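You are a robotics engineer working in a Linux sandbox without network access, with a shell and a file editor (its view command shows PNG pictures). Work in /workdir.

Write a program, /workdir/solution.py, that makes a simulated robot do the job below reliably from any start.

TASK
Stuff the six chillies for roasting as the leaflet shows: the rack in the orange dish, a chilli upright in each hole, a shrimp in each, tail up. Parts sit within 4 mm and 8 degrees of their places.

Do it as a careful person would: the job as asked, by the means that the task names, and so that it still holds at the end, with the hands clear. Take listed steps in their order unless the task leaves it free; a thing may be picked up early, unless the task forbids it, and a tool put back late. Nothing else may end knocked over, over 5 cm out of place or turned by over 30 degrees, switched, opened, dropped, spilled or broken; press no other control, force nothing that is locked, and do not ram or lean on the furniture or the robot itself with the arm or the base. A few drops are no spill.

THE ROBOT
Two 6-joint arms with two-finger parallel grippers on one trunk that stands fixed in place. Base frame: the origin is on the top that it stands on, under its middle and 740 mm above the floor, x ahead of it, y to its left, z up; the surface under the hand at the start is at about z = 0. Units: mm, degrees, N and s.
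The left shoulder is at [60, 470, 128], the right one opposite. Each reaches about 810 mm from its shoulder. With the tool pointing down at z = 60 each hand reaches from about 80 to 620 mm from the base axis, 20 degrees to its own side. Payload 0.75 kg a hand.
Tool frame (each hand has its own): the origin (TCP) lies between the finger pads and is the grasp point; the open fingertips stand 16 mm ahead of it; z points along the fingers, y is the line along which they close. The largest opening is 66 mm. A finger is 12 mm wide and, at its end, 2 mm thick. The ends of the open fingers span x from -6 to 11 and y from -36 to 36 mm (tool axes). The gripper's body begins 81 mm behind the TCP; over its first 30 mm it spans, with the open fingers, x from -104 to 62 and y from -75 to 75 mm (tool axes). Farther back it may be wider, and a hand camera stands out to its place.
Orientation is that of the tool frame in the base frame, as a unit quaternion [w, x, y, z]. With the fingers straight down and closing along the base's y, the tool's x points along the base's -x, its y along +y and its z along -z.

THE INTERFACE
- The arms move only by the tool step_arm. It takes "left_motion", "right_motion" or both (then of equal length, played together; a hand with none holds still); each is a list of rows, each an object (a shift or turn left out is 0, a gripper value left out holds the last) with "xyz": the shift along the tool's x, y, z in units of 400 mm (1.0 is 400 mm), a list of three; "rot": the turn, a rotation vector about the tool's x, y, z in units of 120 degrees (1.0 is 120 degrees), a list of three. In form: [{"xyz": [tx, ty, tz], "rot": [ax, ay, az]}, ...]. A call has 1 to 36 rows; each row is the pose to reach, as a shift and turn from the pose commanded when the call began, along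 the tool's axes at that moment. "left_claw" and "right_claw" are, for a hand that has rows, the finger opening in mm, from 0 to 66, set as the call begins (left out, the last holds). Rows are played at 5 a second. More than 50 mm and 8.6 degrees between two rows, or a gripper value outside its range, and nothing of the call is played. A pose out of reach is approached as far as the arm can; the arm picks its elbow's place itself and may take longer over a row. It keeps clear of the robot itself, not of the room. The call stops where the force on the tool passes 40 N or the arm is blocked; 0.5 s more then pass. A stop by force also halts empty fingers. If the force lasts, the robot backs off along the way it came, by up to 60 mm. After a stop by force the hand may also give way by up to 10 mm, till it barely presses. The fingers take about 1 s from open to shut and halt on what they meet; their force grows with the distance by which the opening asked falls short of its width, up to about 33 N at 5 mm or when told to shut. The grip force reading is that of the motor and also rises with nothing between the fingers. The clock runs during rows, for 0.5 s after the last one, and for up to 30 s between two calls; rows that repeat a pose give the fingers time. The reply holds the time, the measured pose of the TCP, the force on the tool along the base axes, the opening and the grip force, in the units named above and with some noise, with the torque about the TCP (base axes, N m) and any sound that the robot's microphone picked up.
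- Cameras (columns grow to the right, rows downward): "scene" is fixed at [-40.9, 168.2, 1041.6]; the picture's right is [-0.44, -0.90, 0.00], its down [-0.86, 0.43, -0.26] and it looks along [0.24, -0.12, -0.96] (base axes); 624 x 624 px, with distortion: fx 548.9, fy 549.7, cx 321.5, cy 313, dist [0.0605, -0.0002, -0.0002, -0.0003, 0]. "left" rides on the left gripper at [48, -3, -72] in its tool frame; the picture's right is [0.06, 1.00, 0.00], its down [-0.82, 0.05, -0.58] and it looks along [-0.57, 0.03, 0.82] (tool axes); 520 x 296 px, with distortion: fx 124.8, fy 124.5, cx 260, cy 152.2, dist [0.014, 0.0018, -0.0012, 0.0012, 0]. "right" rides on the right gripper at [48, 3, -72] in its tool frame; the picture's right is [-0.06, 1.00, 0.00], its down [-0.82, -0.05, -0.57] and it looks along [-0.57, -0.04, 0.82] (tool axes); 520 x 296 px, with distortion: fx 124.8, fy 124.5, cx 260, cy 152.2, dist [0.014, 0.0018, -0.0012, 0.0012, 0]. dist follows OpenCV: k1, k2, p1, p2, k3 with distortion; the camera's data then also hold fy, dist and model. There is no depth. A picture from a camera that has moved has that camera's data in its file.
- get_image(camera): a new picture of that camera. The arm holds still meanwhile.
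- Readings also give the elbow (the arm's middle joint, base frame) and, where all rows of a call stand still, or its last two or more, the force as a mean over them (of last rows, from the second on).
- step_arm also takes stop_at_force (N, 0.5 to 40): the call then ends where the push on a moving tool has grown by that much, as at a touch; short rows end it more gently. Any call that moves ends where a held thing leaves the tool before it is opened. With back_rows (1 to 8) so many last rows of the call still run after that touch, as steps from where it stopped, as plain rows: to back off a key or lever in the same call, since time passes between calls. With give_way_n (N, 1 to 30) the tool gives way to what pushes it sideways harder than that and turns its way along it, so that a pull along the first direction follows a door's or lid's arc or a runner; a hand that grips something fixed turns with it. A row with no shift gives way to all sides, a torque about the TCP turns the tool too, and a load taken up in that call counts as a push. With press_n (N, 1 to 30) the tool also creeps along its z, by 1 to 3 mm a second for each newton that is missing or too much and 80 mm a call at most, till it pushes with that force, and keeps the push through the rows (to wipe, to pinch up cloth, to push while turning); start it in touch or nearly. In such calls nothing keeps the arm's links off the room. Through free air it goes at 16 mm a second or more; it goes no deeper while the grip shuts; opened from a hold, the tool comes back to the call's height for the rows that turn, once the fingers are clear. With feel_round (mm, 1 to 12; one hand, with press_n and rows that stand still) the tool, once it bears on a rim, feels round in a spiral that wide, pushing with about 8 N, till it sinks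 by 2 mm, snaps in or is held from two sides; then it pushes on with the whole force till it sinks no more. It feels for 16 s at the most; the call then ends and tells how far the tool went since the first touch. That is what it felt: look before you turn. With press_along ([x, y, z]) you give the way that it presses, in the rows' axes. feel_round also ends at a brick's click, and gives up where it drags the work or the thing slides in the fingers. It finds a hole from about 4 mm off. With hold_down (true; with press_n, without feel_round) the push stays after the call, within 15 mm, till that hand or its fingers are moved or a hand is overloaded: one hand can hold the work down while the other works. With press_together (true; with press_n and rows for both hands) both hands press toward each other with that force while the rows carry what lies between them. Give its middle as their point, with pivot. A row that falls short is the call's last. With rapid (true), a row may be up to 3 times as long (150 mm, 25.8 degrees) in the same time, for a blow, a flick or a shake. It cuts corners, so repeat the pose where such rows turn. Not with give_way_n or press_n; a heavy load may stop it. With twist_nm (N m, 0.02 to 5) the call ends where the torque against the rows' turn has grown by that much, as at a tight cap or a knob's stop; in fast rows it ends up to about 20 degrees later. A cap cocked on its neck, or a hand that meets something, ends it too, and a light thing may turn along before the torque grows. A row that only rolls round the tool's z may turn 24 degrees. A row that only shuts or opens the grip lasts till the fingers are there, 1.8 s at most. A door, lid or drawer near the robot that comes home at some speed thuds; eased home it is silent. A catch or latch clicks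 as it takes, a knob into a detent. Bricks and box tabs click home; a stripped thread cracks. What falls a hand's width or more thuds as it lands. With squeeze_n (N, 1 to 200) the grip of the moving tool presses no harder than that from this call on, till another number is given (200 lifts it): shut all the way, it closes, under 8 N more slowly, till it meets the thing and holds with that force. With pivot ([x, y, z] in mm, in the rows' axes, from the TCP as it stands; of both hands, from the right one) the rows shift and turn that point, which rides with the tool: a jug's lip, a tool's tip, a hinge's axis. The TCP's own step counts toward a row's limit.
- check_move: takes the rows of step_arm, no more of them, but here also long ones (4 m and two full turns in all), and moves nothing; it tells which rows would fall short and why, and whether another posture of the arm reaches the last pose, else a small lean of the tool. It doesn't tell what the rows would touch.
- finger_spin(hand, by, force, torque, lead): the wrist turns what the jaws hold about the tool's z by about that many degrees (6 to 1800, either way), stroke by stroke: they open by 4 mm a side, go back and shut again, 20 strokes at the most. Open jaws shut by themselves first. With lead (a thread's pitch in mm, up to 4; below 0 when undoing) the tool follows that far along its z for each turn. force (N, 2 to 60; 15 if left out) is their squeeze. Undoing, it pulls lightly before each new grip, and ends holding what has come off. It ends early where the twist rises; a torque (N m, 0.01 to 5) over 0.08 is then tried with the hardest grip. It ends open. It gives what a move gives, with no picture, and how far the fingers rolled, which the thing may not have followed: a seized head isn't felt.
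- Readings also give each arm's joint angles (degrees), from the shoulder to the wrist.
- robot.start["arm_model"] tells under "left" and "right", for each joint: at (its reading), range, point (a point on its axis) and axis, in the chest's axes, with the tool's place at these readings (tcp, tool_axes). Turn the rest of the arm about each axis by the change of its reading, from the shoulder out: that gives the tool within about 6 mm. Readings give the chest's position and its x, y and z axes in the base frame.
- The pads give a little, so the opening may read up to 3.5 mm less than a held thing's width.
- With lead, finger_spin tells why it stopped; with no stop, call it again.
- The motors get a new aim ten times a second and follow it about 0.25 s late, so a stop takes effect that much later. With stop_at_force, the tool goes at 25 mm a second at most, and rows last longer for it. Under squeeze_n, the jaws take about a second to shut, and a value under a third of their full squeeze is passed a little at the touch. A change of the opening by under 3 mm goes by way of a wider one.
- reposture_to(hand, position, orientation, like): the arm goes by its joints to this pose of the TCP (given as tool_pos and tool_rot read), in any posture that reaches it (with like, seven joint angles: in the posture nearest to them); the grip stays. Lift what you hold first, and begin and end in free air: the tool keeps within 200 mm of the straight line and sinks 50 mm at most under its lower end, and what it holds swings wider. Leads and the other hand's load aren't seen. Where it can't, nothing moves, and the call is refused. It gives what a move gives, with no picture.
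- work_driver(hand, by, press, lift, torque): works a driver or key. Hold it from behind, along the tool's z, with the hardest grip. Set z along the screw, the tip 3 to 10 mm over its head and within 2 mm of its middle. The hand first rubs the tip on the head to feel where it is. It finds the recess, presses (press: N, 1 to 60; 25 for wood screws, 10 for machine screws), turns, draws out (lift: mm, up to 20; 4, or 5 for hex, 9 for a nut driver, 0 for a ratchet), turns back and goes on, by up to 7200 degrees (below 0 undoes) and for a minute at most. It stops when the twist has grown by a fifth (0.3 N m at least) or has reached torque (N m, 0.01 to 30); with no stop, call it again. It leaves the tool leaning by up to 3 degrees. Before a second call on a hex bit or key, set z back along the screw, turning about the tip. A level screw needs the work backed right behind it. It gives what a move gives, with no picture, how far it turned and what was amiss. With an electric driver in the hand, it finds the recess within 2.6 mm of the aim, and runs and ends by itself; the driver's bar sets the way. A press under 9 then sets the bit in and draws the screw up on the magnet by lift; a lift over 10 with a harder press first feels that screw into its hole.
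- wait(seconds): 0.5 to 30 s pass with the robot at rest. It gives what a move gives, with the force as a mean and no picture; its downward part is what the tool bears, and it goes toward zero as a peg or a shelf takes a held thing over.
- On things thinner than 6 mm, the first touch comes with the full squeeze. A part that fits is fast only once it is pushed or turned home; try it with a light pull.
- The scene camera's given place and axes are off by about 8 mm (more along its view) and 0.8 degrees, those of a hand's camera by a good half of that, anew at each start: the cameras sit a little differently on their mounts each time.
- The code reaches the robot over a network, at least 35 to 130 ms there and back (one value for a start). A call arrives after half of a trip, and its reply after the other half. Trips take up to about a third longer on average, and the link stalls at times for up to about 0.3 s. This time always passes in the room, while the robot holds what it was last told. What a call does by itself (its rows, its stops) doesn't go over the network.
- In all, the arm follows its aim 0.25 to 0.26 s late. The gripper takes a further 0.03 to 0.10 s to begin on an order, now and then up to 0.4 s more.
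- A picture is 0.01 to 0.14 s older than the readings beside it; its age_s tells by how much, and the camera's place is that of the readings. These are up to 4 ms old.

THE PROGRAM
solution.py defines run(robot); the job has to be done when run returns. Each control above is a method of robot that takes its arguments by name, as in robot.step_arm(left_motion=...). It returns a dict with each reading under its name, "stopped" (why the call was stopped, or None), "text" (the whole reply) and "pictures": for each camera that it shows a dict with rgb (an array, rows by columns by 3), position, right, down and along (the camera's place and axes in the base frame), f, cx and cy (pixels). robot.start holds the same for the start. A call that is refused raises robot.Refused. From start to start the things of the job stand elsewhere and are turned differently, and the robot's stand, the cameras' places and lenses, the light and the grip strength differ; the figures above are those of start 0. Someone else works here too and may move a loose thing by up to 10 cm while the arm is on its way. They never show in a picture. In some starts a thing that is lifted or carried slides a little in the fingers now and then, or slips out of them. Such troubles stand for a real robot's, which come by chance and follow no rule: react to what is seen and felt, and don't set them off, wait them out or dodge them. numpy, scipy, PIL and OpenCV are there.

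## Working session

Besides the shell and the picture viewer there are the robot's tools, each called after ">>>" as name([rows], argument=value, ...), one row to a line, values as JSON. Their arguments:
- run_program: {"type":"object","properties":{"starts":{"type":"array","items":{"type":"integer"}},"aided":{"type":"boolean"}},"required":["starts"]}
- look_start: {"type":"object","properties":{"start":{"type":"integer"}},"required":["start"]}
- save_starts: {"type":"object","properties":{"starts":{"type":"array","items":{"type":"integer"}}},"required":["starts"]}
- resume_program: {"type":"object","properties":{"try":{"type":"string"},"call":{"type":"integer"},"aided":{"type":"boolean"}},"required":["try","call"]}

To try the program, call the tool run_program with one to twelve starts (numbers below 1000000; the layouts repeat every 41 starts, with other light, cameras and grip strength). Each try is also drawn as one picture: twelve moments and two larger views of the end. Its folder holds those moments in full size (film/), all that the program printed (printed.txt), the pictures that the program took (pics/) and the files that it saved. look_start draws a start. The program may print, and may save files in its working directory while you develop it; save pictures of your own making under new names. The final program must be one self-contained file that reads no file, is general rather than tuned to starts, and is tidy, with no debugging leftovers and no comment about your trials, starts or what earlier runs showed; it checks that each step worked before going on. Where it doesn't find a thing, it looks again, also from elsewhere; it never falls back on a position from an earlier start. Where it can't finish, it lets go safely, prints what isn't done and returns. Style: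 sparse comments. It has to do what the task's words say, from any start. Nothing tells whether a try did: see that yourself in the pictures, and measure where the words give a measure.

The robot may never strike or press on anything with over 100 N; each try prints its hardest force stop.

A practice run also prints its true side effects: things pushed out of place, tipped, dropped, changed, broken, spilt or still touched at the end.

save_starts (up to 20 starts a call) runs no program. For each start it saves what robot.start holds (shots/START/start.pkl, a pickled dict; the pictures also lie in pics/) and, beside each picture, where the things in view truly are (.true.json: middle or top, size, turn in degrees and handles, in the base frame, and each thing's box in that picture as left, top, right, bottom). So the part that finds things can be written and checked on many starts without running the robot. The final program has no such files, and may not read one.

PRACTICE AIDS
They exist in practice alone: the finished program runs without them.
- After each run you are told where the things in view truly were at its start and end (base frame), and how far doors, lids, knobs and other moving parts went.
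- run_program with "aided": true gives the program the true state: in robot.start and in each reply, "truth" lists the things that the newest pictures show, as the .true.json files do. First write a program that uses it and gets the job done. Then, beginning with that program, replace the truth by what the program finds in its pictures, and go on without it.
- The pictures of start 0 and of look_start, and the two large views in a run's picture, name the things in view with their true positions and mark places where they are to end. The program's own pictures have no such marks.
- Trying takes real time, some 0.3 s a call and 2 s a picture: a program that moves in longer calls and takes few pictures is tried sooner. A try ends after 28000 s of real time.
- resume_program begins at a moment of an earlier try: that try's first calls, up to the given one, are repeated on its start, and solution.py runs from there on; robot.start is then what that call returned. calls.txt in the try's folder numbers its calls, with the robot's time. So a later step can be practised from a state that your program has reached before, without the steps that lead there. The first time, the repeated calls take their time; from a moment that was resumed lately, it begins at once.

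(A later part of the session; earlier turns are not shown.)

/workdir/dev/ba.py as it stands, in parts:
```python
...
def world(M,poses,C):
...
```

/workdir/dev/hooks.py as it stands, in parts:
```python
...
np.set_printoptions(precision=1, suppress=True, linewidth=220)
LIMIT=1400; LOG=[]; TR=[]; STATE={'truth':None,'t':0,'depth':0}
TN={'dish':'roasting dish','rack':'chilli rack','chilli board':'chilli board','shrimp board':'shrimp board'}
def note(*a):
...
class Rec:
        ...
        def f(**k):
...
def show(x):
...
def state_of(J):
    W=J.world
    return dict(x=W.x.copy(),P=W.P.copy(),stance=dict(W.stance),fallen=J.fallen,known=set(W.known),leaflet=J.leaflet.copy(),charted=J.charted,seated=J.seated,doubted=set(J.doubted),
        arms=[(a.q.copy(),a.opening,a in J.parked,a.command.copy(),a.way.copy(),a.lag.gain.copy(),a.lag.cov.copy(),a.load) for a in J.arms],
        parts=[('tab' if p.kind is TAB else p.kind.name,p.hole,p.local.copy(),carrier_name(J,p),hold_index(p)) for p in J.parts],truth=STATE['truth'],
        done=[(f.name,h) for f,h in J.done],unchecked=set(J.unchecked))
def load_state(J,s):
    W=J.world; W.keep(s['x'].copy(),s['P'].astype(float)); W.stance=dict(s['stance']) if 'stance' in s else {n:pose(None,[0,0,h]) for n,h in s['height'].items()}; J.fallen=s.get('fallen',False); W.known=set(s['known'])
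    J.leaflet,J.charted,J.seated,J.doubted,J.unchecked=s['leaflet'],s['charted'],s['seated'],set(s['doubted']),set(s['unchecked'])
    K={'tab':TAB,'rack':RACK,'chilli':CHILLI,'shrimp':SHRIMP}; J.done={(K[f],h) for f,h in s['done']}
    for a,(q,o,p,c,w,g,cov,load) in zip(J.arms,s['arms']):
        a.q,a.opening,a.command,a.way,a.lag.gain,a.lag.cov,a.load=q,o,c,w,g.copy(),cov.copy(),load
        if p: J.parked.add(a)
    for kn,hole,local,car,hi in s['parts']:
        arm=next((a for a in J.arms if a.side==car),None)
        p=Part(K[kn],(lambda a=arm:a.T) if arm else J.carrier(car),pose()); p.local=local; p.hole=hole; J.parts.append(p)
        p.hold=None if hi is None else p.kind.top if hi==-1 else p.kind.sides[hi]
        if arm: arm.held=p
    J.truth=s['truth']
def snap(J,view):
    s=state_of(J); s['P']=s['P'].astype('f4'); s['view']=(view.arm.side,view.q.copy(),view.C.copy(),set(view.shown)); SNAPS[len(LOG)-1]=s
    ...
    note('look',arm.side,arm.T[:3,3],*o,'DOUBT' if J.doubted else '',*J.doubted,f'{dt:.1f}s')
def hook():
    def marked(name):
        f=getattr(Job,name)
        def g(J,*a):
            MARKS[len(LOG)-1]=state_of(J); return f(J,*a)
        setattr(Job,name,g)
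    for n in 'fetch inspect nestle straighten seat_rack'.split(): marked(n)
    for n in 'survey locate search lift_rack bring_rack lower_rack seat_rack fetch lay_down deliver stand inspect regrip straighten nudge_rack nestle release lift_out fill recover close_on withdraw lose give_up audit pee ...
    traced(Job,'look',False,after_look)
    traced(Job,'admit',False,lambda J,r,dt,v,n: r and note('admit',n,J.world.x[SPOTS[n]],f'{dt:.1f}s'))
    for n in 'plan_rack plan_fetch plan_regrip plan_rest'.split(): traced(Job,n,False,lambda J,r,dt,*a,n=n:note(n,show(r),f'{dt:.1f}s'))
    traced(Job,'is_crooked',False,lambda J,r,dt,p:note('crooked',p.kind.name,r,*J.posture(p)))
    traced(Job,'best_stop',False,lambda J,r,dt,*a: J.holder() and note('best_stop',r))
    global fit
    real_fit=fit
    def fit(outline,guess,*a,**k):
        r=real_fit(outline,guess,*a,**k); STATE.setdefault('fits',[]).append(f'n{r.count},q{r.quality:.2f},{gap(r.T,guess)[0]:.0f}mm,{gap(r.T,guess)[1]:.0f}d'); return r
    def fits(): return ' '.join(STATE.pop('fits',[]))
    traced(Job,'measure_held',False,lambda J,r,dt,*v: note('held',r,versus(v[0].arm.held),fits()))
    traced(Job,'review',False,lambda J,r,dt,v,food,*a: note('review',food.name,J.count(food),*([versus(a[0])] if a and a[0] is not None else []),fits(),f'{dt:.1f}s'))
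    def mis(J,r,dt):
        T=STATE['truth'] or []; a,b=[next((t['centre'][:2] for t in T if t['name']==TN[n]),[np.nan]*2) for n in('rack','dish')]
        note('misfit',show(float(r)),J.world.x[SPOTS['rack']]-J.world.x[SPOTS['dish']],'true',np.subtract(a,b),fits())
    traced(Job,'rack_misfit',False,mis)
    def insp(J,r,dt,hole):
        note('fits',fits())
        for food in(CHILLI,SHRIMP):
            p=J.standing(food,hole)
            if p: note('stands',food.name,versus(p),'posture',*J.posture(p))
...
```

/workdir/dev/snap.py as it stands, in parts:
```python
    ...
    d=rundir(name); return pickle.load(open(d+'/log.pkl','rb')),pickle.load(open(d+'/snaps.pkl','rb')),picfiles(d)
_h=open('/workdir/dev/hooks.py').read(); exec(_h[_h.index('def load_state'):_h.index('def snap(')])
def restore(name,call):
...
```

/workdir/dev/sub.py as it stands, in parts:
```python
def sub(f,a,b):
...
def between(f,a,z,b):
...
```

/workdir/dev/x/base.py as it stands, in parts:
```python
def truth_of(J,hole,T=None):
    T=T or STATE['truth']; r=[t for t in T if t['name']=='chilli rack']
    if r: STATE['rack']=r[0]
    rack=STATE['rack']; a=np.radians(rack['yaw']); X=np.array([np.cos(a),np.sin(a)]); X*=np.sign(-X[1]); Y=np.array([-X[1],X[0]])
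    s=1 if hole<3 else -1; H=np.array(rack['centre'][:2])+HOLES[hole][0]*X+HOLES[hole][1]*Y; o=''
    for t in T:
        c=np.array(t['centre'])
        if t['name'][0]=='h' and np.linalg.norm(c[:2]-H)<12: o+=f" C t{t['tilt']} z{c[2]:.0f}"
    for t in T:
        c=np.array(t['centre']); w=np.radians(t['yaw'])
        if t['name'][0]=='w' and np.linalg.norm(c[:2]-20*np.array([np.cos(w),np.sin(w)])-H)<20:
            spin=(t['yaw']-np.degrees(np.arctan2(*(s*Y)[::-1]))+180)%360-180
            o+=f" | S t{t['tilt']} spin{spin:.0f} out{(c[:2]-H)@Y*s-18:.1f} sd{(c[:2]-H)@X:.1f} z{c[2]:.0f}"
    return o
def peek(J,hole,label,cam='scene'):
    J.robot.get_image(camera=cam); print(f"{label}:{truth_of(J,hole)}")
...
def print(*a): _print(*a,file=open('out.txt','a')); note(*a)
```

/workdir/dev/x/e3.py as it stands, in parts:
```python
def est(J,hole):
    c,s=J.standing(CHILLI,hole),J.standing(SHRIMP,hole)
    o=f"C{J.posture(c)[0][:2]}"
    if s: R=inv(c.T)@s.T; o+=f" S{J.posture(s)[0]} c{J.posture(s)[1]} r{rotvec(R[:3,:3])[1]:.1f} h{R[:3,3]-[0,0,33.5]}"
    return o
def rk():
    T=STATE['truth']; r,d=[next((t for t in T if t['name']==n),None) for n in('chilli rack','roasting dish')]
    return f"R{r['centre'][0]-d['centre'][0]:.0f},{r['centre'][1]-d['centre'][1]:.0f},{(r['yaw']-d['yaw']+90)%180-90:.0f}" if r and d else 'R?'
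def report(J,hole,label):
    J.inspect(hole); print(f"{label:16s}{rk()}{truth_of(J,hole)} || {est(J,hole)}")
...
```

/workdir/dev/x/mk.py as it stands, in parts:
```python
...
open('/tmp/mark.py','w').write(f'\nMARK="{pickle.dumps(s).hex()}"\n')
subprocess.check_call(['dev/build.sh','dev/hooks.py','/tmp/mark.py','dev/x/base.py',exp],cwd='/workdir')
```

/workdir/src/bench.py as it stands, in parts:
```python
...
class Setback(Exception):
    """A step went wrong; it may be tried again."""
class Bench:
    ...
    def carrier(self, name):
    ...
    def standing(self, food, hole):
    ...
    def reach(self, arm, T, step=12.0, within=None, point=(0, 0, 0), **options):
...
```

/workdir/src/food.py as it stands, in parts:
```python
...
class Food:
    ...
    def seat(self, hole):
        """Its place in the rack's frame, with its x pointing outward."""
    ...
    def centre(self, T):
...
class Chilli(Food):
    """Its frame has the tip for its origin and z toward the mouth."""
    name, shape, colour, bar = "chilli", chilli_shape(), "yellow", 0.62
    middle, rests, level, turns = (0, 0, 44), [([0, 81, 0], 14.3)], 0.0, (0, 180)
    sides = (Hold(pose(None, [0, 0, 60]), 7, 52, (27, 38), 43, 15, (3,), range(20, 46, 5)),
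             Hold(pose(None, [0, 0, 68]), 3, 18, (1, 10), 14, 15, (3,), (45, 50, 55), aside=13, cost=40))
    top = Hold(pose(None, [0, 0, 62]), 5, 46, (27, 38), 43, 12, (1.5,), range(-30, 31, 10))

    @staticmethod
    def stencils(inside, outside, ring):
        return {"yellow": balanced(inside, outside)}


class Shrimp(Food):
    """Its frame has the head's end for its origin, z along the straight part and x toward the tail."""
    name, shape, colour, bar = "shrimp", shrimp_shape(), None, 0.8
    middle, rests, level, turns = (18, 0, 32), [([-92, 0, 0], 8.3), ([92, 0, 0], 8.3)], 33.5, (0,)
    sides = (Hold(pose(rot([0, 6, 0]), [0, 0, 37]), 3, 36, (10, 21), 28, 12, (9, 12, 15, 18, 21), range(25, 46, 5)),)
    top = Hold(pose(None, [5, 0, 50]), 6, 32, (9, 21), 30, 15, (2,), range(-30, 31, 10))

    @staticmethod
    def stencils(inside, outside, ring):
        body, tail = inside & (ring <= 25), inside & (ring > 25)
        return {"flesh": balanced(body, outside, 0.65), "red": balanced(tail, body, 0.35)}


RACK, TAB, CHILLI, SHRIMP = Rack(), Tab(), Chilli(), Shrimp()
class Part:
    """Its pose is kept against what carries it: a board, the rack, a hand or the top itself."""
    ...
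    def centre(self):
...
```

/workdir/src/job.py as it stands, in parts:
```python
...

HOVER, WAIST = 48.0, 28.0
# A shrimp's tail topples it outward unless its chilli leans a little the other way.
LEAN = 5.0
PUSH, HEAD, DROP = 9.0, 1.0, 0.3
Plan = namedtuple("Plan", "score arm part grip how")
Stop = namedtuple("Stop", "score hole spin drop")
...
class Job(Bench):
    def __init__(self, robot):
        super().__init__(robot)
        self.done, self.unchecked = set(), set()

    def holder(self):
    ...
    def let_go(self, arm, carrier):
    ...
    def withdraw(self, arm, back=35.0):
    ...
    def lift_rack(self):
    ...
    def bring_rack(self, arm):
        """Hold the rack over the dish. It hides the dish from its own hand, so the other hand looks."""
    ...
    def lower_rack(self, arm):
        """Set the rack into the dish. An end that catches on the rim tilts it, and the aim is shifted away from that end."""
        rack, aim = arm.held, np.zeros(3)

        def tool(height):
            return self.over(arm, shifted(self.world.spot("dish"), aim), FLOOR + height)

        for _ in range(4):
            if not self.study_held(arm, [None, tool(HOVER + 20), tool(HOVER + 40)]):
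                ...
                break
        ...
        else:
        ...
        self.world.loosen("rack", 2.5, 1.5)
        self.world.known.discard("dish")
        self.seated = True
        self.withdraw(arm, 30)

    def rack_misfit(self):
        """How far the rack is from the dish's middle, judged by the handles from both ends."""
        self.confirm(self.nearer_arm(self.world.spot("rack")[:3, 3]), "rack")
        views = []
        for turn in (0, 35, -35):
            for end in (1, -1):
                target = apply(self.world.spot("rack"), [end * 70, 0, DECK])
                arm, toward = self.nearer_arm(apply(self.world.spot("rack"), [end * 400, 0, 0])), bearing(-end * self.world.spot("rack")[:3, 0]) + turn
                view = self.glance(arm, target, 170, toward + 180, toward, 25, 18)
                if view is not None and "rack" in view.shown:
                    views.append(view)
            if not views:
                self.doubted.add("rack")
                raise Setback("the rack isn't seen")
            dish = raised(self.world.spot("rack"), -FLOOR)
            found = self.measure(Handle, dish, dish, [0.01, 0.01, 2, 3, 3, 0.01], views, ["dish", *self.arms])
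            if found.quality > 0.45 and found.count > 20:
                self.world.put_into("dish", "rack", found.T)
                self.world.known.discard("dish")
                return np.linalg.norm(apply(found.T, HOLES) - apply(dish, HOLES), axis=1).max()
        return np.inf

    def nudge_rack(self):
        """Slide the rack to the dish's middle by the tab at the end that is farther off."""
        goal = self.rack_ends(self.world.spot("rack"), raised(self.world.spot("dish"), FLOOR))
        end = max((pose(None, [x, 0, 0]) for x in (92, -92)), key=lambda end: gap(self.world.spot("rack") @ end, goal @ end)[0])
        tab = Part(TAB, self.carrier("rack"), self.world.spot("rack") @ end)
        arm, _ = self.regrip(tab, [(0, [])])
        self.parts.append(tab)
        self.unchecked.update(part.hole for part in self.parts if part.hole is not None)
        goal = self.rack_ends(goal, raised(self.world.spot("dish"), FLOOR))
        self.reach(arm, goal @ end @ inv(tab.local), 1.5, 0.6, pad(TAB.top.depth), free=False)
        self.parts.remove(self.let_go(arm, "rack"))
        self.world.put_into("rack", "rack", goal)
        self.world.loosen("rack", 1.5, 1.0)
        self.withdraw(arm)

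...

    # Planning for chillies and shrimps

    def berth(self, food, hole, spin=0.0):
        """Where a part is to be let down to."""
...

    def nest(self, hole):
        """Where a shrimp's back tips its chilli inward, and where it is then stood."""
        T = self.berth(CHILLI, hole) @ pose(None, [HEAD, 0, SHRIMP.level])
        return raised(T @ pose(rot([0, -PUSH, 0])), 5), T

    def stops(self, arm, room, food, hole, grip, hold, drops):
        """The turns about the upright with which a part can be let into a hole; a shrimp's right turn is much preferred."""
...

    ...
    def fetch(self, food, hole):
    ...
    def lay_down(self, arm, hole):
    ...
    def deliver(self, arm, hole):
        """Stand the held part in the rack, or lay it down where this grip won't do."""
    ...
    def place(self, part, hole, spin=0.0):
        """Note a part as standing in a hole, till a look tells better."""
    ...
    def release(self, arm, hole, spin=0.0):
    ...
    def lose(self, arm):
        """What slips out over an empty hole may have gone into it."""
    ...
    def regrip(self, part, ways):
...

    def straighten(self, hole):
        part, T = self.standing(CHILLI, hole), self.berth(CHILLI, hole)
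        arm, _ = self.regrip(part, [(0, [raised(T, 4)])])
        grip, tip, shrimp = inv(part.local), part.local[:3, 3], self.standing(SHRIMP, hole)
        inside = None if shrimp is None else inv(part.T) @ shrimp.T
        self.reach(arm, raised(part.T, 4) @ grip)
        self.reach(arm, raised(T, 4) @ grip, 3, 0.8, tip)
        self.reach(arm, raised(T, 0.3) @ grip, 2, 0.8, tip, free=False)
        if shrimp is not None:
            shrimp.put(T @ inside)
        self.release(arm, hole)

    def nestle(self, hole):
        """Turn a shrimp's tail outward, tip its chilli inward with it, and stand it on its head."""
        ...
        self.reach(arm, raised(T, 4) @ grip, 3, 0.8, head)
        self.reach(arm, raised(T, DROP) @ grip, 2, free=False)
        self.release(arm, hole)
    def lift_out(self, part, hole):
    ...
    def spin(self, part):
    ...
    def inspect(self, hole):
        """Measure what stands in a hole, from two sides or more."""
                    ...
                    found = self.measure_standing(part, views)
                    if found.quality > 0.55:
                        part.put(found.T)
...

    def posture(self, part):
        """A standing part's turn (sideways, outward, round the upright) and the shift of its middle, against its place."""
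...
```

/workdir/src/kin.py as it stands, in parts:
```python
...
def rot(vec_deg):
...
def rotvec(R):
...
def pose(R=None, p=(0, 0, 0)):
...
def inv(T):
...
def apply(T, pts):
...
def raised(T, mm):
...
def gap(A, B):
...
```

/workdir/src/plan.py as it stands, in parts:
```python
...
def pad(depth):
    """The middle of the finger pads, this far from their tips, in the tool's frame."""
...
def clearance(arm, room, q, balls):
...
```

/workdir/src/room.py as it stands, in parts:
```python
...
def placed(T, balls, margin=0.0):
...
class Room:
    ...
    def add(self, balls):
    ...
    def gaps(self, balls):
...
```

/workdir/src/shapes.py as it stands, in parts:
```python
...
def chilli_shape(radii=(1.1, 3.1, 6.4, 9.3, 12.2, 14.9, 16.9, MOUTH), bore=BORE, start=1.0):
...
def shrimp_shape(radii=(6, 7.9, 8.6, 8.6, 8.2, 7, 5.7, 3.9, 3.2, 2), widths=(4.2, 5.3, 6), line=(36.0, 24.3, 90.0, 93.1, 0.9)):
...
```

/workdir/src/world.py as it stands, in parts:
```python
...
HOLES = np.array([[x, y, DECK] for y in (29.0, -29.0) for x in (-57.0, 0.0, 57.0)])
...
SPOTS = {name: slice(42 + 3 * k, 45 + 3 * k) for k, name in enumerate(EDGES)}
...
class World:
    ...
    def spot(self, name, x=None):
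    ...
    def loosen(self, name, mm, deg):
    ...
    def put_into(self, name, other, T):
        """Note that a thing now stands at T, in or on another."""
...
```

View /workdir/start0/pics/000_scene.png

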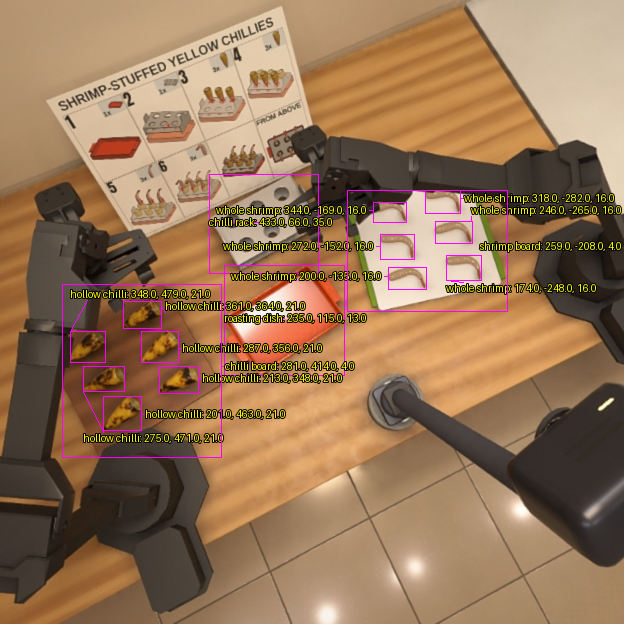

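```bash
cd /workdir && ls; ls runs/021_start5; ls shots | head -50 | tr '\n' ' '; cat shots/0/pics/000_scene.true.json 2>/dev/null | head -c 3500
```

```text
__pycache__
dev
pics
runs
shots
solution.py
src
start0
v
calls.txt
film.png
log.pkl
marks.pkl
printed.txt
snaps.pkl
solution.py
trace.txt
0 1 10 11 12 13 14 15 16 17 18 19 2 20 21 22 23 24 25 26 27 28 29 3 30 31 32 33 34 35 36 37 38 39 4 5 6 7 8 9 {"time_s": 0.0, "things": [{"name": "roasting dish", "centre": [235.0, 115.0, 13.0], "size": [228.0, 134.0, 26.0], "yaw": -82.0, "tilt": 0, "foot_top_z": [0.0, 26.0], "box": [224, 265, 344, 375]}, {"name": "chilli rack", "centre": [433.0, 66.0, 35.0], "size": [186.0, 116.0, 70.0], "yaw": -85.0, "tilt": 0, "foot_top_z": [0.0, 70.0], "box": [209, 174, 318, 273]}, {"name": "hollow chilli", "centre": [201.0, 463.0, 21.0], "size": [34.0, 33.0, 72.0], "yaw": -141.0, "tilt": 81, "foot_top_z": [-6.0, 47.0], "box": [103, 396, 141, 430]}, {"name": "whole shrimp", "centre": [200.0, -135.0, 16.0], "size": [53.0, 17.0, 64.0], "yaw": 175.0, "tilt": 92, "foot_top_z": [6.0, 25.0], "box": [388, 267, 426, 289]}, {"name": "hollow chilli", "centre": [213.0, 348.0, 21.0], "size": [34.0, 33.0, 72.0], "yaw": -155.0, "tilt": 81, "foot_top_z": [-6.0, 47.0], "box": [159, 366, 198, 393]}, {"name": "whole shrimp", "centre": [174.0, -248.0, 16.0], "size": [53.0, 17.0, 64.0], "yaw": 161.0, "tilt": 92, "foot_top_z": [6.0, 25.0], "box": [446, 255, 481, 280]}, {"name": "hollow chilli", "centre": [275.0, 471.0, 21.0], "size": [34.0, 33.0, 72.0], "yaw": -158.0, "tilt": 81, "foot_top_z": [-6.0, 47.0], "box": [83, 366, 124, 391]}, {"name": "whole shrimp", "centre": [272.0, -152.0, 16.0], "size": [53.0, 17.0, 64.0], "yaw": 158.0, "tilt": 92, "foot_top_z": [6.0, 25.0], "box": [380, 234, 414, 259]}, {"name": "hollow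 chilli", "centre": [287.0, 356.0, 21.0], "size": [34.0, 33.0, 72.0], "yaw": -144.0, "tilt": 81, "foot_top_z": [-6.0, 47.0], "box": [141, 331, 178, 362]}, {"name": "whole shrimp", "centre": [246.0, -265.0, 16.0], "size": [53.0, 17.0, 64.0], "yaw": 172.0, "tilt": 92, "foot_top_z": [6.0, 25.0], "box": [435, 221, 472, 243]}, {"name": "hollow chilli", "centre": [348.0, 479.0, 21.0], "size": [34.0, 33.0, 72.0], "yaw": -142.0, "tilt": 81, "foot_top_z": [-6.0, 47.0], "box": [70, 331, 105, 362]}, {"name": "whole shrimp", "centre": [344.0, -169.0, 16.0], "size": [53.0, 17.0, 64.0], "yaw": 174.0, "tilt": 92, "foot_top_z": [6.0, 25.0], "box": [373, 202, 406, 222]}, {"name": "hollow chilli", "centre": [361.0, 364.0, 21.0], "size": [34.0, 33.0, 72.0], "yaw": -153.0, "tilt": 81, "foot_top_z": [-6.0, 47.0], "box": [123, 301, 161, 328]}, {"name": "whole shrimp", "centre": [318.0, -282.0, 16.0], "size": [53.0, 17.0, 64.0], "yaw": 163.0, "tilt": 92, "foot_top_z": [6.0, 25.0], "box": [425, 190, 460, 213]}, {"name": "shrimp board", "centre": [259.0, -208.0, 4.0], "size": [274.0, 240.0, 8.0], "yaw": -103.0, "tilt": 0, "foot_top_z": [0.0, 8.0], "box": [347, 190, 507, 311]}, {"name": "chilli board", "centre": [281.0, 414.0, 4.0], "size": [250.0, 240.0, 8.0], "yaw": -84.0, "tilt": 0, "foot_top_z": [0.0, 8.0], "box": [62, 284, 221, 457]}]}
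```

```bash
cd /workdir && cat src/room.py && sed -n 1,238p src/world.py | grep -n "def \|^class " && grep -n "def put_into" -A22 src/world.py && grep -n "def loosen" -A8 src/world.py && cat dev/sub.py && cat dev/hist.py
```

```text
# --------------------------------------------------------------- clearance

def finger_points(opening):
    back = np.array([0, 6, 12, 19, 26, 34, 42, 52, 62, 74, 86, 97.0])
    lo, hi = -0.7 - 0.37 * back, 9.5 + 0.2 * back
    inner, outer = 0.1 * back, 1.5 + 0.41 * back
    ring = [np.c_[lo + (hi - lo) * u, opening / 2 + y, 16 - back] for u in (0, 0.5, 1) for y in (inner, outer)]
    one = np.vstack(ring)
    return np.vstack([one, one * [1, -1, 1]])


HAND_BALLS = np.array(
    [[x, y, -97, 17] for x in (-20, 12) for y in (-50, -25, 0, 25, 50)]
    + [[x, y, z, 15] for x, z in ((-92, -108), (-72, -100), (-80, -122), (-48, -112)) for y in (-10, 10)]
    + [[48, 0, -72, 17], [40, 0, -92, 15], [0, 0, -130, 38], [0, 0, -165, 35], [0, 0, -200, 42]], float)


FINGERS = len(finger_points(0))


def hand_balls(opening):
    return np.vstack([np.c_[finger_points(opening), np.zeros(FINGERS)], HAND_BALLS])


def arm_balls(arm, q, balls):
    elbow, wrist, T = arm.chain.frames(q + arm.error[ZEROS])
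    F = arm.foot(arm.error)
    T = F @ T
    fore = wrist + (elbow - wrist) * np.linspace(0.15, 1, 6)[:, None]
    return np.vstack([np.c_[apply(T, balls[:, :3]), balls[:, 3]], np.c_[fore, np.full(6, 42.0)]])


def shaded(eye, pts, balls, both_ways=False):
    """Which points have one of these balls between them and the eye."""
    rays, spots = unit(pts - eye), balls[:, :3] - eye
    along = rays @ spots.T
    hit = (spots * spots).sum(1) - along ** 2 < np.maximum(balls[:, 3], 0) ** 2
    return (hit & (both_ways | (along < np.linalg.norm(pts - eye, axis=1)[:, None]))).any(axis=1)


def placed(T, balls, margin=0.0):
    return np.c_[apply(T, balls[:, :3]), balls[:, 3] + margin]


class Room:
    """Boxes, balls and round posts that stand in the way of a hand or of a line of sight."""

    def __init__(self):
        self.boxes, self.posts, self.balls = [], [], np.zeros((0, 4))

    def box(self, T, low, high):
        low, high = np.asarray(low, float), np.asarray(high, float)
        self.boxes.append((inv(T), (low + high) / 2, (high - low) / 2))

    def add(self, balls):
        self.balls = np.vstack([self.balls, balls])

    def gaps(self, balls):
        pts = balls[:, :3]
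        d = pts[:, 2].copy()
        beyond = [np.abs(apply(Ti, pts) - middle) - half for Ti, middle, half in self.boxes]
        beyond += [np.c_[np.hypot(pts[:, 0] - x, pts[:, 1] - y) - radius, pts[:, 2] - top] for x, y, radius, top in self.posts]
        for e in beyond:
            d = np.minimum(d, np.linalg.norm(np.maximum(e, 0), axis=1) + np.minimum(e.max(axis=1), 0))
        if len(self.balls):
            d = np.minimum(d, (cdist(pts, self.balls[:, :3]) - self.balls[:, 3]).min(axis=1))
        return d - balls[:, 3]

    def hides(self, eye, pts):
        hidden = shaded(eye, pts, self.balls + [0, 0, 0, 2])
        for Ti, middle, half in self.boxes:
            start = apply(Ti, eye) - middle
            ray = apply(Ti, pts) - middle - start + 1e-9
            a, b = (-half - start) / ray, (half - start) / ray
            enter, leave = np.minimum(a, b).max(axis=1), np.maximum(a, b).min(axis=1)
            hidden |= (enter < leave) & (enter > 0) & (enter < 1)
        return hidden
23:def flat_stencils(name, cell):
36:def flat_guesses(view, name, lift=0.0, cell=4.0):
42:def leaflet_guesses(view, behind, cell=4.0):
51:def split(T):
57:def sides_met(edges, met):
64:class World:
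67:    def __init__(self, arms):
74:    def spot(self, name, x=None):
77:    def keep(self, x, P):
82:    def loosen(self, name, mm, deg):
85:    def camera(self, view, x):
91:    def relative(self, name, C, J, x):
98:    def solve(x0, P, x, J, miss, weight):
104:    def seat_camera(self, view):
114:            def score(twists):
132:    def in_sight(self, view, name, C, x, cover):
144:    def match(self, view, names, x0, P0, cover):
161:            def score(Z):
181:    def prior(self):
187:    def absorb(self, view, cover):
206:    def admit(self, view, name, guesses, cover):
232:    def put_into(self, name, other, T):
232:    def put_into(self, name, other, T):
233-        """Note that a thing now stands at T, in or on another."""
234-        link = np.eye(len(self.x))
235-        link[SPOTS[name]] = link[SPOTS[other]]
236-        self.P = link @ self.P @ link.T
237-        self.x[SPOTS[name]], self.stance[name] = split(T)
238-        self.known.add(name)
82:    def loosen(self, name, mm, deg):
83-        self.P[SPOTS[name], SPOTS[name]] += np.diag([mm, mm, deg]) ** 2
84-
85-    def camera(self, view, x):
86-        C, own = view.arm.camera(view.q, x[ARMS[view.arm.side]])
87-        J = np.zeros((6, len(x)))
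88-        J[:, ARMS[view.arm.side]], J[:, JITTER] = own, np.eye(6)
89-        return C @ twist(x[JITTER]), J
90-
def sub(f,a,b):
    f='/workdir/src/'+f if '/' not in f else f
    s=open(f).read(); assert s.count(a)==1,(f,a,s.count(a)); open(f,'w').write(s.replace(a,b))
def between(f,a,z,b):
    f='/workdir/src/'+f if '/' not in f else f
    s=open(f).read(); assert s.count(a)==1,(f,a,s.count(a)); i=s.index(a); j=s.index(z,i+len(a)) if z else len(s); open(f,'w').write(s[:i]+b+s[j:])
import sys,pickle,numpy as np
sys.path.insert(0,'/workdir/dev')
from pics import rundir
def series(name):
    L=pickle.load(open(rundir(name)+'/log.pkl','rb')); rack=None; out={}
    for i,(n,k,d) in enumerate(L):
        if n!='get_image' or not d.get('truth'): continue
        T=d['truth']; r=[t for t in T if t['name']=='chilli rack']
        if r: rack=r[0]
        if rack is None or abs(rack['centre'][2]-39)>1: continue
        a=np.radians(rack['yaw']); X=np.array([np.cos(a),np.sin(a)]); X*=np.sign(-X[1]); Y=np.array([-X[1],X[0]])
        for t in T:
            c=np.array(t['centre']); p=c[:2]-rack['centre'][:2]; x,y=p@X,p@Y
            if t['name'][0] in 'hw' and abs(x)<95 and abs(y)<75 and 30<c[2]<80 and t['tilt']<30:
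                if t['name'][0]=='h': h=int(np.argmin([np.hypot(x-hx,y-hy) for hy in(29,-29) for hx in(-57,0,57)]))
                else:
                    w=np.radians(t['yaw']); q=p-22*np.array([np.cos(w),np.sin(w)]); h=int(np.argmin([np.hypot(q@X-hx,q@Y-hy) for hy in(29,-29) for hx in(-57,0,57)]))
                s=1 if h<3 else -1
                spin=(t['yaw']-np.degrees(np.arctan2(*(s*Y)[::-1]))+180)%360-180
                out.setdefault((h,t['name'][0]),[]).append((i,d.get('t'),t['tilt'],spin,s*y-29,x-(-57,0,57)[h%3],c[2],t.get('foot_top_z')))
    return out
if __name__=='__main__':
  for name in sys.argv[1:]:
    S=series(name); print(name)
    for key in sorted(S):
        last=None; o=[]
        for i,t,tilt,spin,out,side,z,ft in S[key]:
            cur=(tilt,round(spin)) if key[1]=='w' else (tilt,)
            if cur!=last: o.append(f'{i}:{tilt}'+(f'/{spin:.0f}/z{z:.0f}' if key[1]=='w' else ''))
            last=cur
        print(' ',key[0],key[1],' '.join(o[-16:]))
```

```bash
cd /workdir && cp -r src /tmp/src_bak_1350 && python3 - <<'EOF'
exec(open('dev/sub.py').read())
between('job.py','HOVER, WAIST = 48.0','Plan = namedtuple','''HOVER, WAIST = 48.0, 28.0
# A shrimp's tail topples it unless its chilli leans inward a little; the rack stops that lean at CAP.
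LEAN, CAP = 5.0, 6.3
''')
sub('job.py','''        self.done, self.unchecked = set(), set()
''','''        self.kept, self.unchecked = set(), set()
        self.drift, self.aims = pose(), np.zeros((6, 2))
''')
between('job.py','''                self.world.known.discard("dish")
                return np.linalg''','    # Planning for chillies','''                self.world.known.discard("dish")
                self.drift = inv(found.T) @ dish
                return np.linalg.norm(apply(self.drift, HOLES) - HOLES, axis=1).max()
        self.drift = pose()
        return np.inf

    def nudge_rack(self):
        """Slide the rack to the dish's middle by the tab at the end that is farther off."""
        home = inv(self.drift)
        end = max((pose(None, [x, 0, 0]) for x in (92, -92)), key=lambda end: gap(end, home @ end)[0])
        tab = Part(TAB, self.carrier("rack"), self.world.spot("rack") @ end)
        arm, _ = self.regrip(tab, [(0, [])])
        self.parts.append(tab)
        self.unchecked.update(part.hole for part in self.parts if part.kind is SHRIMP and part.hole is not None)
        goal = self.world.spot("rack") @ home
        self.reach(arm, goal @ end @ inv(tab.local), 1.5, 0.6, pad(TAB.top.depth), free=False)
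        self.world.put_into("rack", "rack", goal)
        self.drop_tab(arm)

    def drop_tab(self, arm):
        self.parts.remove(self.let_go(arm, "rack"))
        self.world.loosen("rack", 1.5, 1.0)
        self.withdraw(arm)

    def seat_rack(self, allowed):
        """See that the rack sits within so many mm of the dish's middle."""
        for turn in range(7):
            misfit = self.rack_misfit() if self.seated else np.inf
            if misfit < allowed + 0.15 * turn:
                return
            if misfit < 7:
                self.nudge_rack()
            elif all(part.hole is None for part in self.parts):
                arm = self.holder() or self.lift_rack()
                self.bring_rack(arm)
                self.lower_rack(arm)
            else:
                break
        raise Setback("the rack isn't seen to sit in the middle of the dish")

''')
between('job.py','    def nest(self, hole):','    def stops(','''    def nest(self, hole):
        """Where a shrimp's back tips its chilli inward, and where it is then stood."""
        T = self.berth(CHILLI, hole) @ pose(None, [*self.aims[hole], SHRIMP.level])
        return T @ pose(rot([0, -11, 0]), [1, 0, 5]), T @ pose(None, [2.5, 0, 0])

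''')
between('job.py','    def straighten(self, hole):','    def nestle(','''    def straighten(self, hole):
        part, T = self.standing(CHILLI, hole), self.berth(CHILLI, hole)
        arm, _ = self.regrip(part, [(0, [raised(T, 4)])])
        grip, tip = inv(part.local), part.local[:3, 3]
        self.reach(arm, raised(part.T, 4) @ grip)
        self.reach(arm, raised(T, 4) @ grip, 3, 0.8, tip)
        self.reach(arm, raised(T, 0.3) @ grip, 2, 0.8, tip, free=False)
        self.release(arm, hole)

''')
sub('job.py','raised(T, DROP) @ grip','raised(T, 0.3) @ grip')
sub('job.py','if found.quality > 0.55:','if found.quality > part.kind.standing_bar:')
sub('food.py','name, shape, colour, bar = "chilli", chilli_shape(), "yellow", 0.62','name, shape, colour, bar, standing_bar = "chilli", chilli_shape(), "yellow", 0.62, 0.55')
sub('food.py','name, shape, colour, bar = "shrimp", shrimp_shape(), None, 0.8','name, shape, colour, bar, standing_bar = "shrimp", shrimp_shape(), None, 0.8, 0.65')
between('job.py','    def posture(self, part):',None,'''    def posture(self, part, drift=pose()):
        """A standing part's turn (sideways, outward, round the upright) and the shift of its middle, against its place."""
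        local = inv(part.kind.seat(part.hole)) @ drift @ part.local
        return rotvec(local[:3, :3]), part.kind.centre(local) - part.kind.middle

    def is_crooked(self, part, slack=0.0):
        (sideways, outward, spin), shift = self.posture(part)
        if part.kind is CHILLI:
            return shift[2] > 1.5
        off = max(np.linalg.norm(shift), np.linalg.norm(self.posture(part, self.drift)[1]) - 0.4)
        return np.linalg.norm([sideways, max(outward, -CAP), spin]) > 7.3 + slack or off > 3.2 + slack

    def correct_aim(self, hole):
        """Learn from how a shrimp has come to stand where to aim for this hole."""
        part = self.standing(SHRIMP, hole)
        (turn, shift), lean = self.posture(part), self.posture(self.standing(CHILLI, hole))[0][1]
        miss = (shift + self.posture(part, self.drift)[1])[:2] / 2 - [-0.8, 0]
        toppled = lean > -2.5 or turn[1] - lean > 3.5
        self.aims[hole] = np.clip(self.aims[hole] - ([0.6, 0] if toppled else 0.7 * miss), -2, 2)

    # The order of the work

    def fill(self, food, hole):
        """Get a part to stand in a hole, a shrimp with its tail outward."""
        for _ in range(16):
            part = self.standing(food, hole)
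            stray = next((part for part in self.parts if part.kind is SHRIMP and part.hole is not None and part not in self.kept), None)
            if self.holder() is not None:
                self.deliver(self.holder(), hole)
            elif self.unchecked:
                self.inspect(min(self.unchecked))
            elif food is SHRIMP and self.standing(CHILLI, hole) is None:
                return
            elif part is None:
                self.lift_out(stray, hole) if food is SHRIMP and stray else self.fetch(food, hole)
            elif food is CHILLI and self.is_crooked(part) and self.standing(SHRIMP, hole) is None:
                self.straighten(hole)
            elif food is SHRIMP and abs(self.spin(part)) > 12:
                self.nestle(hole)
            else:
                return self.kept.add(part)
        raise Setback(f"the {food.name} doesn't get into its place")

    def set_right(self, hole, slack):
        for turn in range(4):
            self.fill(SHRIMP, hole)
            part = self.standing(SHRIMP, hole)
            if part is None:
                return
            if turn:
                self.correct_aim(hole)
            if turn == 3 or not self.is_crooked(part, slack):
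                return
            self.nestle(hole)

    def audit(self):
        self.unchecked.update(range(6))
        while self.unchecked:
            self.inspect(min(self.unchecked))

    def faults(self, slack):
        for food, hole in product((CHILLI, SHRIMP), range(6)):
            part = self.standing(food, hole)
            if part is None or self.is_crooked(part, slack):
                yield f"the {food.name} of hole {hole + 1} is " + ("missing" if part is None else "crooked")

    def recover(self):
        for arm in self.arms:
            with suppress(Setback, self.robot.Refused):
                if arm.held is not None and arm.held.kind is TAB:
                    self.drop_tab(arm)
                if clearance(arm, self.room(arm, [arm.held]), arm.q, self.balls(arm)) < 12 or arm.held is None and arm.T[2, 3] < 100:
                    self.withdraw(arm, 0 if arm.held else 35)

    def set_down(self, arm):
        """Be rid of a held part: on its board if that can be done, else just over what lies under it."""
        part = arm.held
        if isinstance(part.kind, Food):
            with suppress(Setback):
                return self.lay_down(arm, next((hole for hole in range(6) if self.standing(CHILLI, hole)), 0) if part.kind is SHRIMP else 0)
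        if arm.held is part:
            room, balls = self.room(arm, [part]), self.balls(arm)
            drop = next(mm for mm in range(0, 900, 2) if room.gaps(placed(raised(arm.T, -mm), balls)).min() < 2)
            with suppress(Setback):
                self.reach(arm, raised(arm.T, -drop), 5, free=False)
            if arm.held is part:
                self.lose(arm)
            self.withdraw(arm)

    def persist(self, step, *details, tries=5):
        for _ in range(tries):
            try:
                step(*details)
                return True
            except (Setback, self.robot.Refused) as why:
                print(f"Setback: {why}.")
                self.recover()
        if self.holder() is not None:
            with suppress(Setback, self.robot.Refused):
                self.set_down(self.holder())
        return False

    def order(self, food):
        """The far row first; in each row, first the hole farthest from where the parts lie."""
        holes, board = apply(self.world.spot("rack"), HOLES), self.world.spot(food.board)[:3, 3]
        return sorted(range(6), key=lambda hole: (hole // 3, -np.linalg.norm(holes[hole] - board)))

    def work(self):
        """Do the job; returns what isn't done."""
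        if not self.persist(self.survey, tries=2):
            return ["the things weren't all found, so nothing was begun"]
        for food in (CHILLI, SHRIMP):
            self.persist(self.search, food)
        if not self.persist(self.seat_rack, 2.5):
            return ["the rack isn't in the dish, and no chilli or shrimp is in place"]
        for food in (CHILLI, SHRIMP):
            for hole in self.order(food):
                self.persist(self.fill, food, hole)
            self.persist(self.seat_rack, 2.5 if food is CHILLI else 1.4, tries=2)
        for turn in range(6):
            slack = 0.12 * turn
            for hole in self.order(SHRIMP):
                self.persist(self.fill, CHILLI, hole, tries=2)
                self.persist(self.set_right, hole, slack, tries=3)
            centred = self.persist(self.seat_rack, 2.4 + 2 * slack, tries=2)
            checked = self.persist(self.audit, tries=3)
            left = list(self.faults(slack + 0.12)) + ["the rack isn't seen to be centred"] * (not centred) + ["the holes aren't all checked"] * (not checked)
            if not left:
                break
        return left


def run(robot):
    job = Job(robot)
    left = job.work()
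    for arm in job.arms:
        job.persist(job.park, arm, tries=2)
    print("Not done: " + "; ".join(left) + "." if left else "All six chillies are stuffed.")
''')
sub('/workdir/dev/hooks.py',"done=[(f.name,h) for f,h in J.done],","done=[(p.kind.name,p.hole) for p in J.kept if p in J.parts],drift=J.drift.copy(),aims=J.aims.copy(),")
sub('/workdir/dev/hooks.py',"; J.done={(K[f],h) for f,h in s['done']}","; J.drift,J.aims=s.get('drift',pose()),s.get('aims',np.zeros((6,2)))")
sub('/workdir/dev/hooks.py',"        if arm: arm.held=p\n","        if arm: arm.held=p\n        if (kn,hole) in s['done']: J.kept.add(p)\n")
sub('/workdir/dev/hooks.py',"lambda J,r,dt,p:note('crooked'","lambda J,r,dt,p,*a:p.kind is SHRIMP and note('crooked',p.hole")
sub('/workdir/dev/hooks.py',"lose give_up audit","lose set_down set_right audit")
sub('/workdir/dev/hooks.py',"LIMIT=1400","LIMIT=2200")
sub('/workdir/dev/hooks.py',"note('misfit',show(float(r)),J.world.x[SPOTS['rack']]-J.world.x[SPOTS['dish']],'true',np.subtract(a,b),fits())","note('misfit',show(float(r)),J.world.x[SPOTS['rack']]-J.world.x[SPOTS['dish']],'true',np.subtract(a,b),fits()); note('#misfit',show(float(r)),rk())")
sub('/workdir/dev/hooks.py',"        note('fits',fits())\n","        note('fits',fits()); note('#insp',hole,rk(),truth_of(J,hole),'||',est(J,hole),'aim',J.aims[hole])\n")
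b=open('dev/x/base.py').read(); e=open('dev/x/e3.py').read()
extra=b[:b.index('def peek')]+e[:e.index('def report')].replace('''    o=f"C{J.posture(c)[0][:2]}"''','''    if c is None: return 'empty'
    o=f"C{J.posture(c)[0][:2]}"''')
sub('/workdir/dev/hooks.py',"def hook():",extra.replace("T=T or STATE['truth'];","T=T or STATE['truth']\n    if not T: return ''\n   ").replace("T=STATE['truth']; r,d","T=STATE['truth'] or []; r,d")+"def hook():")
EOF
sed -n '/^def truth_of/,/^def hook/p' dev/hooks.py; dev/build.sh dev/hooks.py; python3 -c "import solution"; grep -n "def inspect" -A34 src/job.py
```

```text
def truth_of(J,hole,T=None):
    T=T or STATE['truth']
    if not T: return ''
    r=[t for t in T if t['name']=='chilli rack']
    if r: STATE['rack']=r[0]
    rack=STATE['rack']; a=np.radians(rack['yaw']); X=np.array([np.cos(a),np.sin(a)]); X*=np.sign(-X[1]); Y=np.array([-X[1],X[0]])
    s=1 if hole<3 else -1; H=np.array(rack['centre'][:2])+HOLES[hole][0]*X+HOLES[hole][1]*Y; o=''
    for t in T:
        c=np.array(t['centre'])
        if t['name'][0]=='h' and np.linalg.norm(c[:2]-H)<12: o+=f" C t{t['tilt']} z{c[2]:.0f}"
    for t in T:
        c=np.array(t['centre']); w=np.radians(t['yaw'])
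        if t['name'][0]=='w' and np.linalg.norm(c[:2]-20*np.array([np.cos(w),np.sin(w)])-H)<20:
            spin=(t['yaw']-np.degrees(np.arctan2(*(s*Y)[::-1]))+180)%360-180
            o+=f" | S t{t['tilt']} spin{spin:.0f} out{(c[:2]-H)@Y*s-18:.1f} sd{(c[:2]-H)@X:.1f} z{c[2]:.0f}"
    return o

def est(J,hole):
    c,s=J.standing(CHILLI,hole),J.standing(SHRIMP,hole)
    if c is None: return 'empty'
    o=f"C{J.posture(c)[0][:2]}"
    if s: R=inv(c.T)@s.T; o+=f" S{J.posture(s)[0]} c{J.posture(s)[1]} r{rotvec(R[:3,:3])[1]:.1f} h{R[:3,3]-[0,0,33.5]}"
    return o
def rk():
    T=STATE['truth'] or []; r,d=[next((t for t in T if t['name']==n),None) for n in('chilli rack','roasting dish')]
    return f"R{r['centre'][0]-d['centre'][0]:.0f},{r['centre'][1]-d['centre'][1]:.0f},{(r['yaw']-d['yaw']+90)%180-90:.0f}" if r and d else 'R?'
def hook():
480:    def inspect(self, hole):
481-        """Measure what stands in a hole, from two sides or more."""
482-        busy = [arm for arm in self.arms if arm not in self.parked]
483-        arm, views = busy[0] if busy else self.nearer_arm(self.world.spot("rack")[:3, 3]), []
484-        self.confirm(arm, "rack")
485-        target = apply(self.world.spot("rack"), HOLES[hole] + [0, 0, 30])
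486-        away, parts = bearing(target - arm.chain.shoulder), [self.standing(food, hole) for food in (CHILLI, SHRIMP)]
487-        missing = parts = [part for part in parts if part is not None]
488-        for turn, slant in ((-50, 40), (50, 40), (0, 10), (-90, 25), (90, 25)):
489-            view = self.glance(arm, target, 140, away + turn + 180, away + turn, slant, 13)
490-            if view is not None and "rack" in view.shown:
491-                views.append(view)
492-            if len(views) >= 2:
493-                missing = []
494-                for part in parts[::-1]:
495-                    found = self.measure_standing(part, views)
496-                    if found.quality > part.kind.standing_bar:
497-                        part.put(found.T)
498-                        if part.kind is CHILLI:
499-                            self.rest_chilli(part)
500-                    else:
501-                        missing.append(part)
502-                if not missing:
503-                    break
504-        if len(views) < 2:
505-            self.doubted.add("rack")
506-            raise Setback("the rack isn't seen")
507-        self.unchecked.discard(hole)
508-        if missing and missing[0] is parts[-1]:
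509-            self.parts.remove(parts[-1])
510-            raise Setback(f"the {parts[-1].kind.name} doesn't stand in its place")
511-
512-    def posture(self, part, drift=pose()):
513-        """A standing part's turn (sideways, outward, round the upright) and the shift of its middle, against its place."""
514-        local = inv(part.kind.seat(part.hole)) @ drift @ part.local
```

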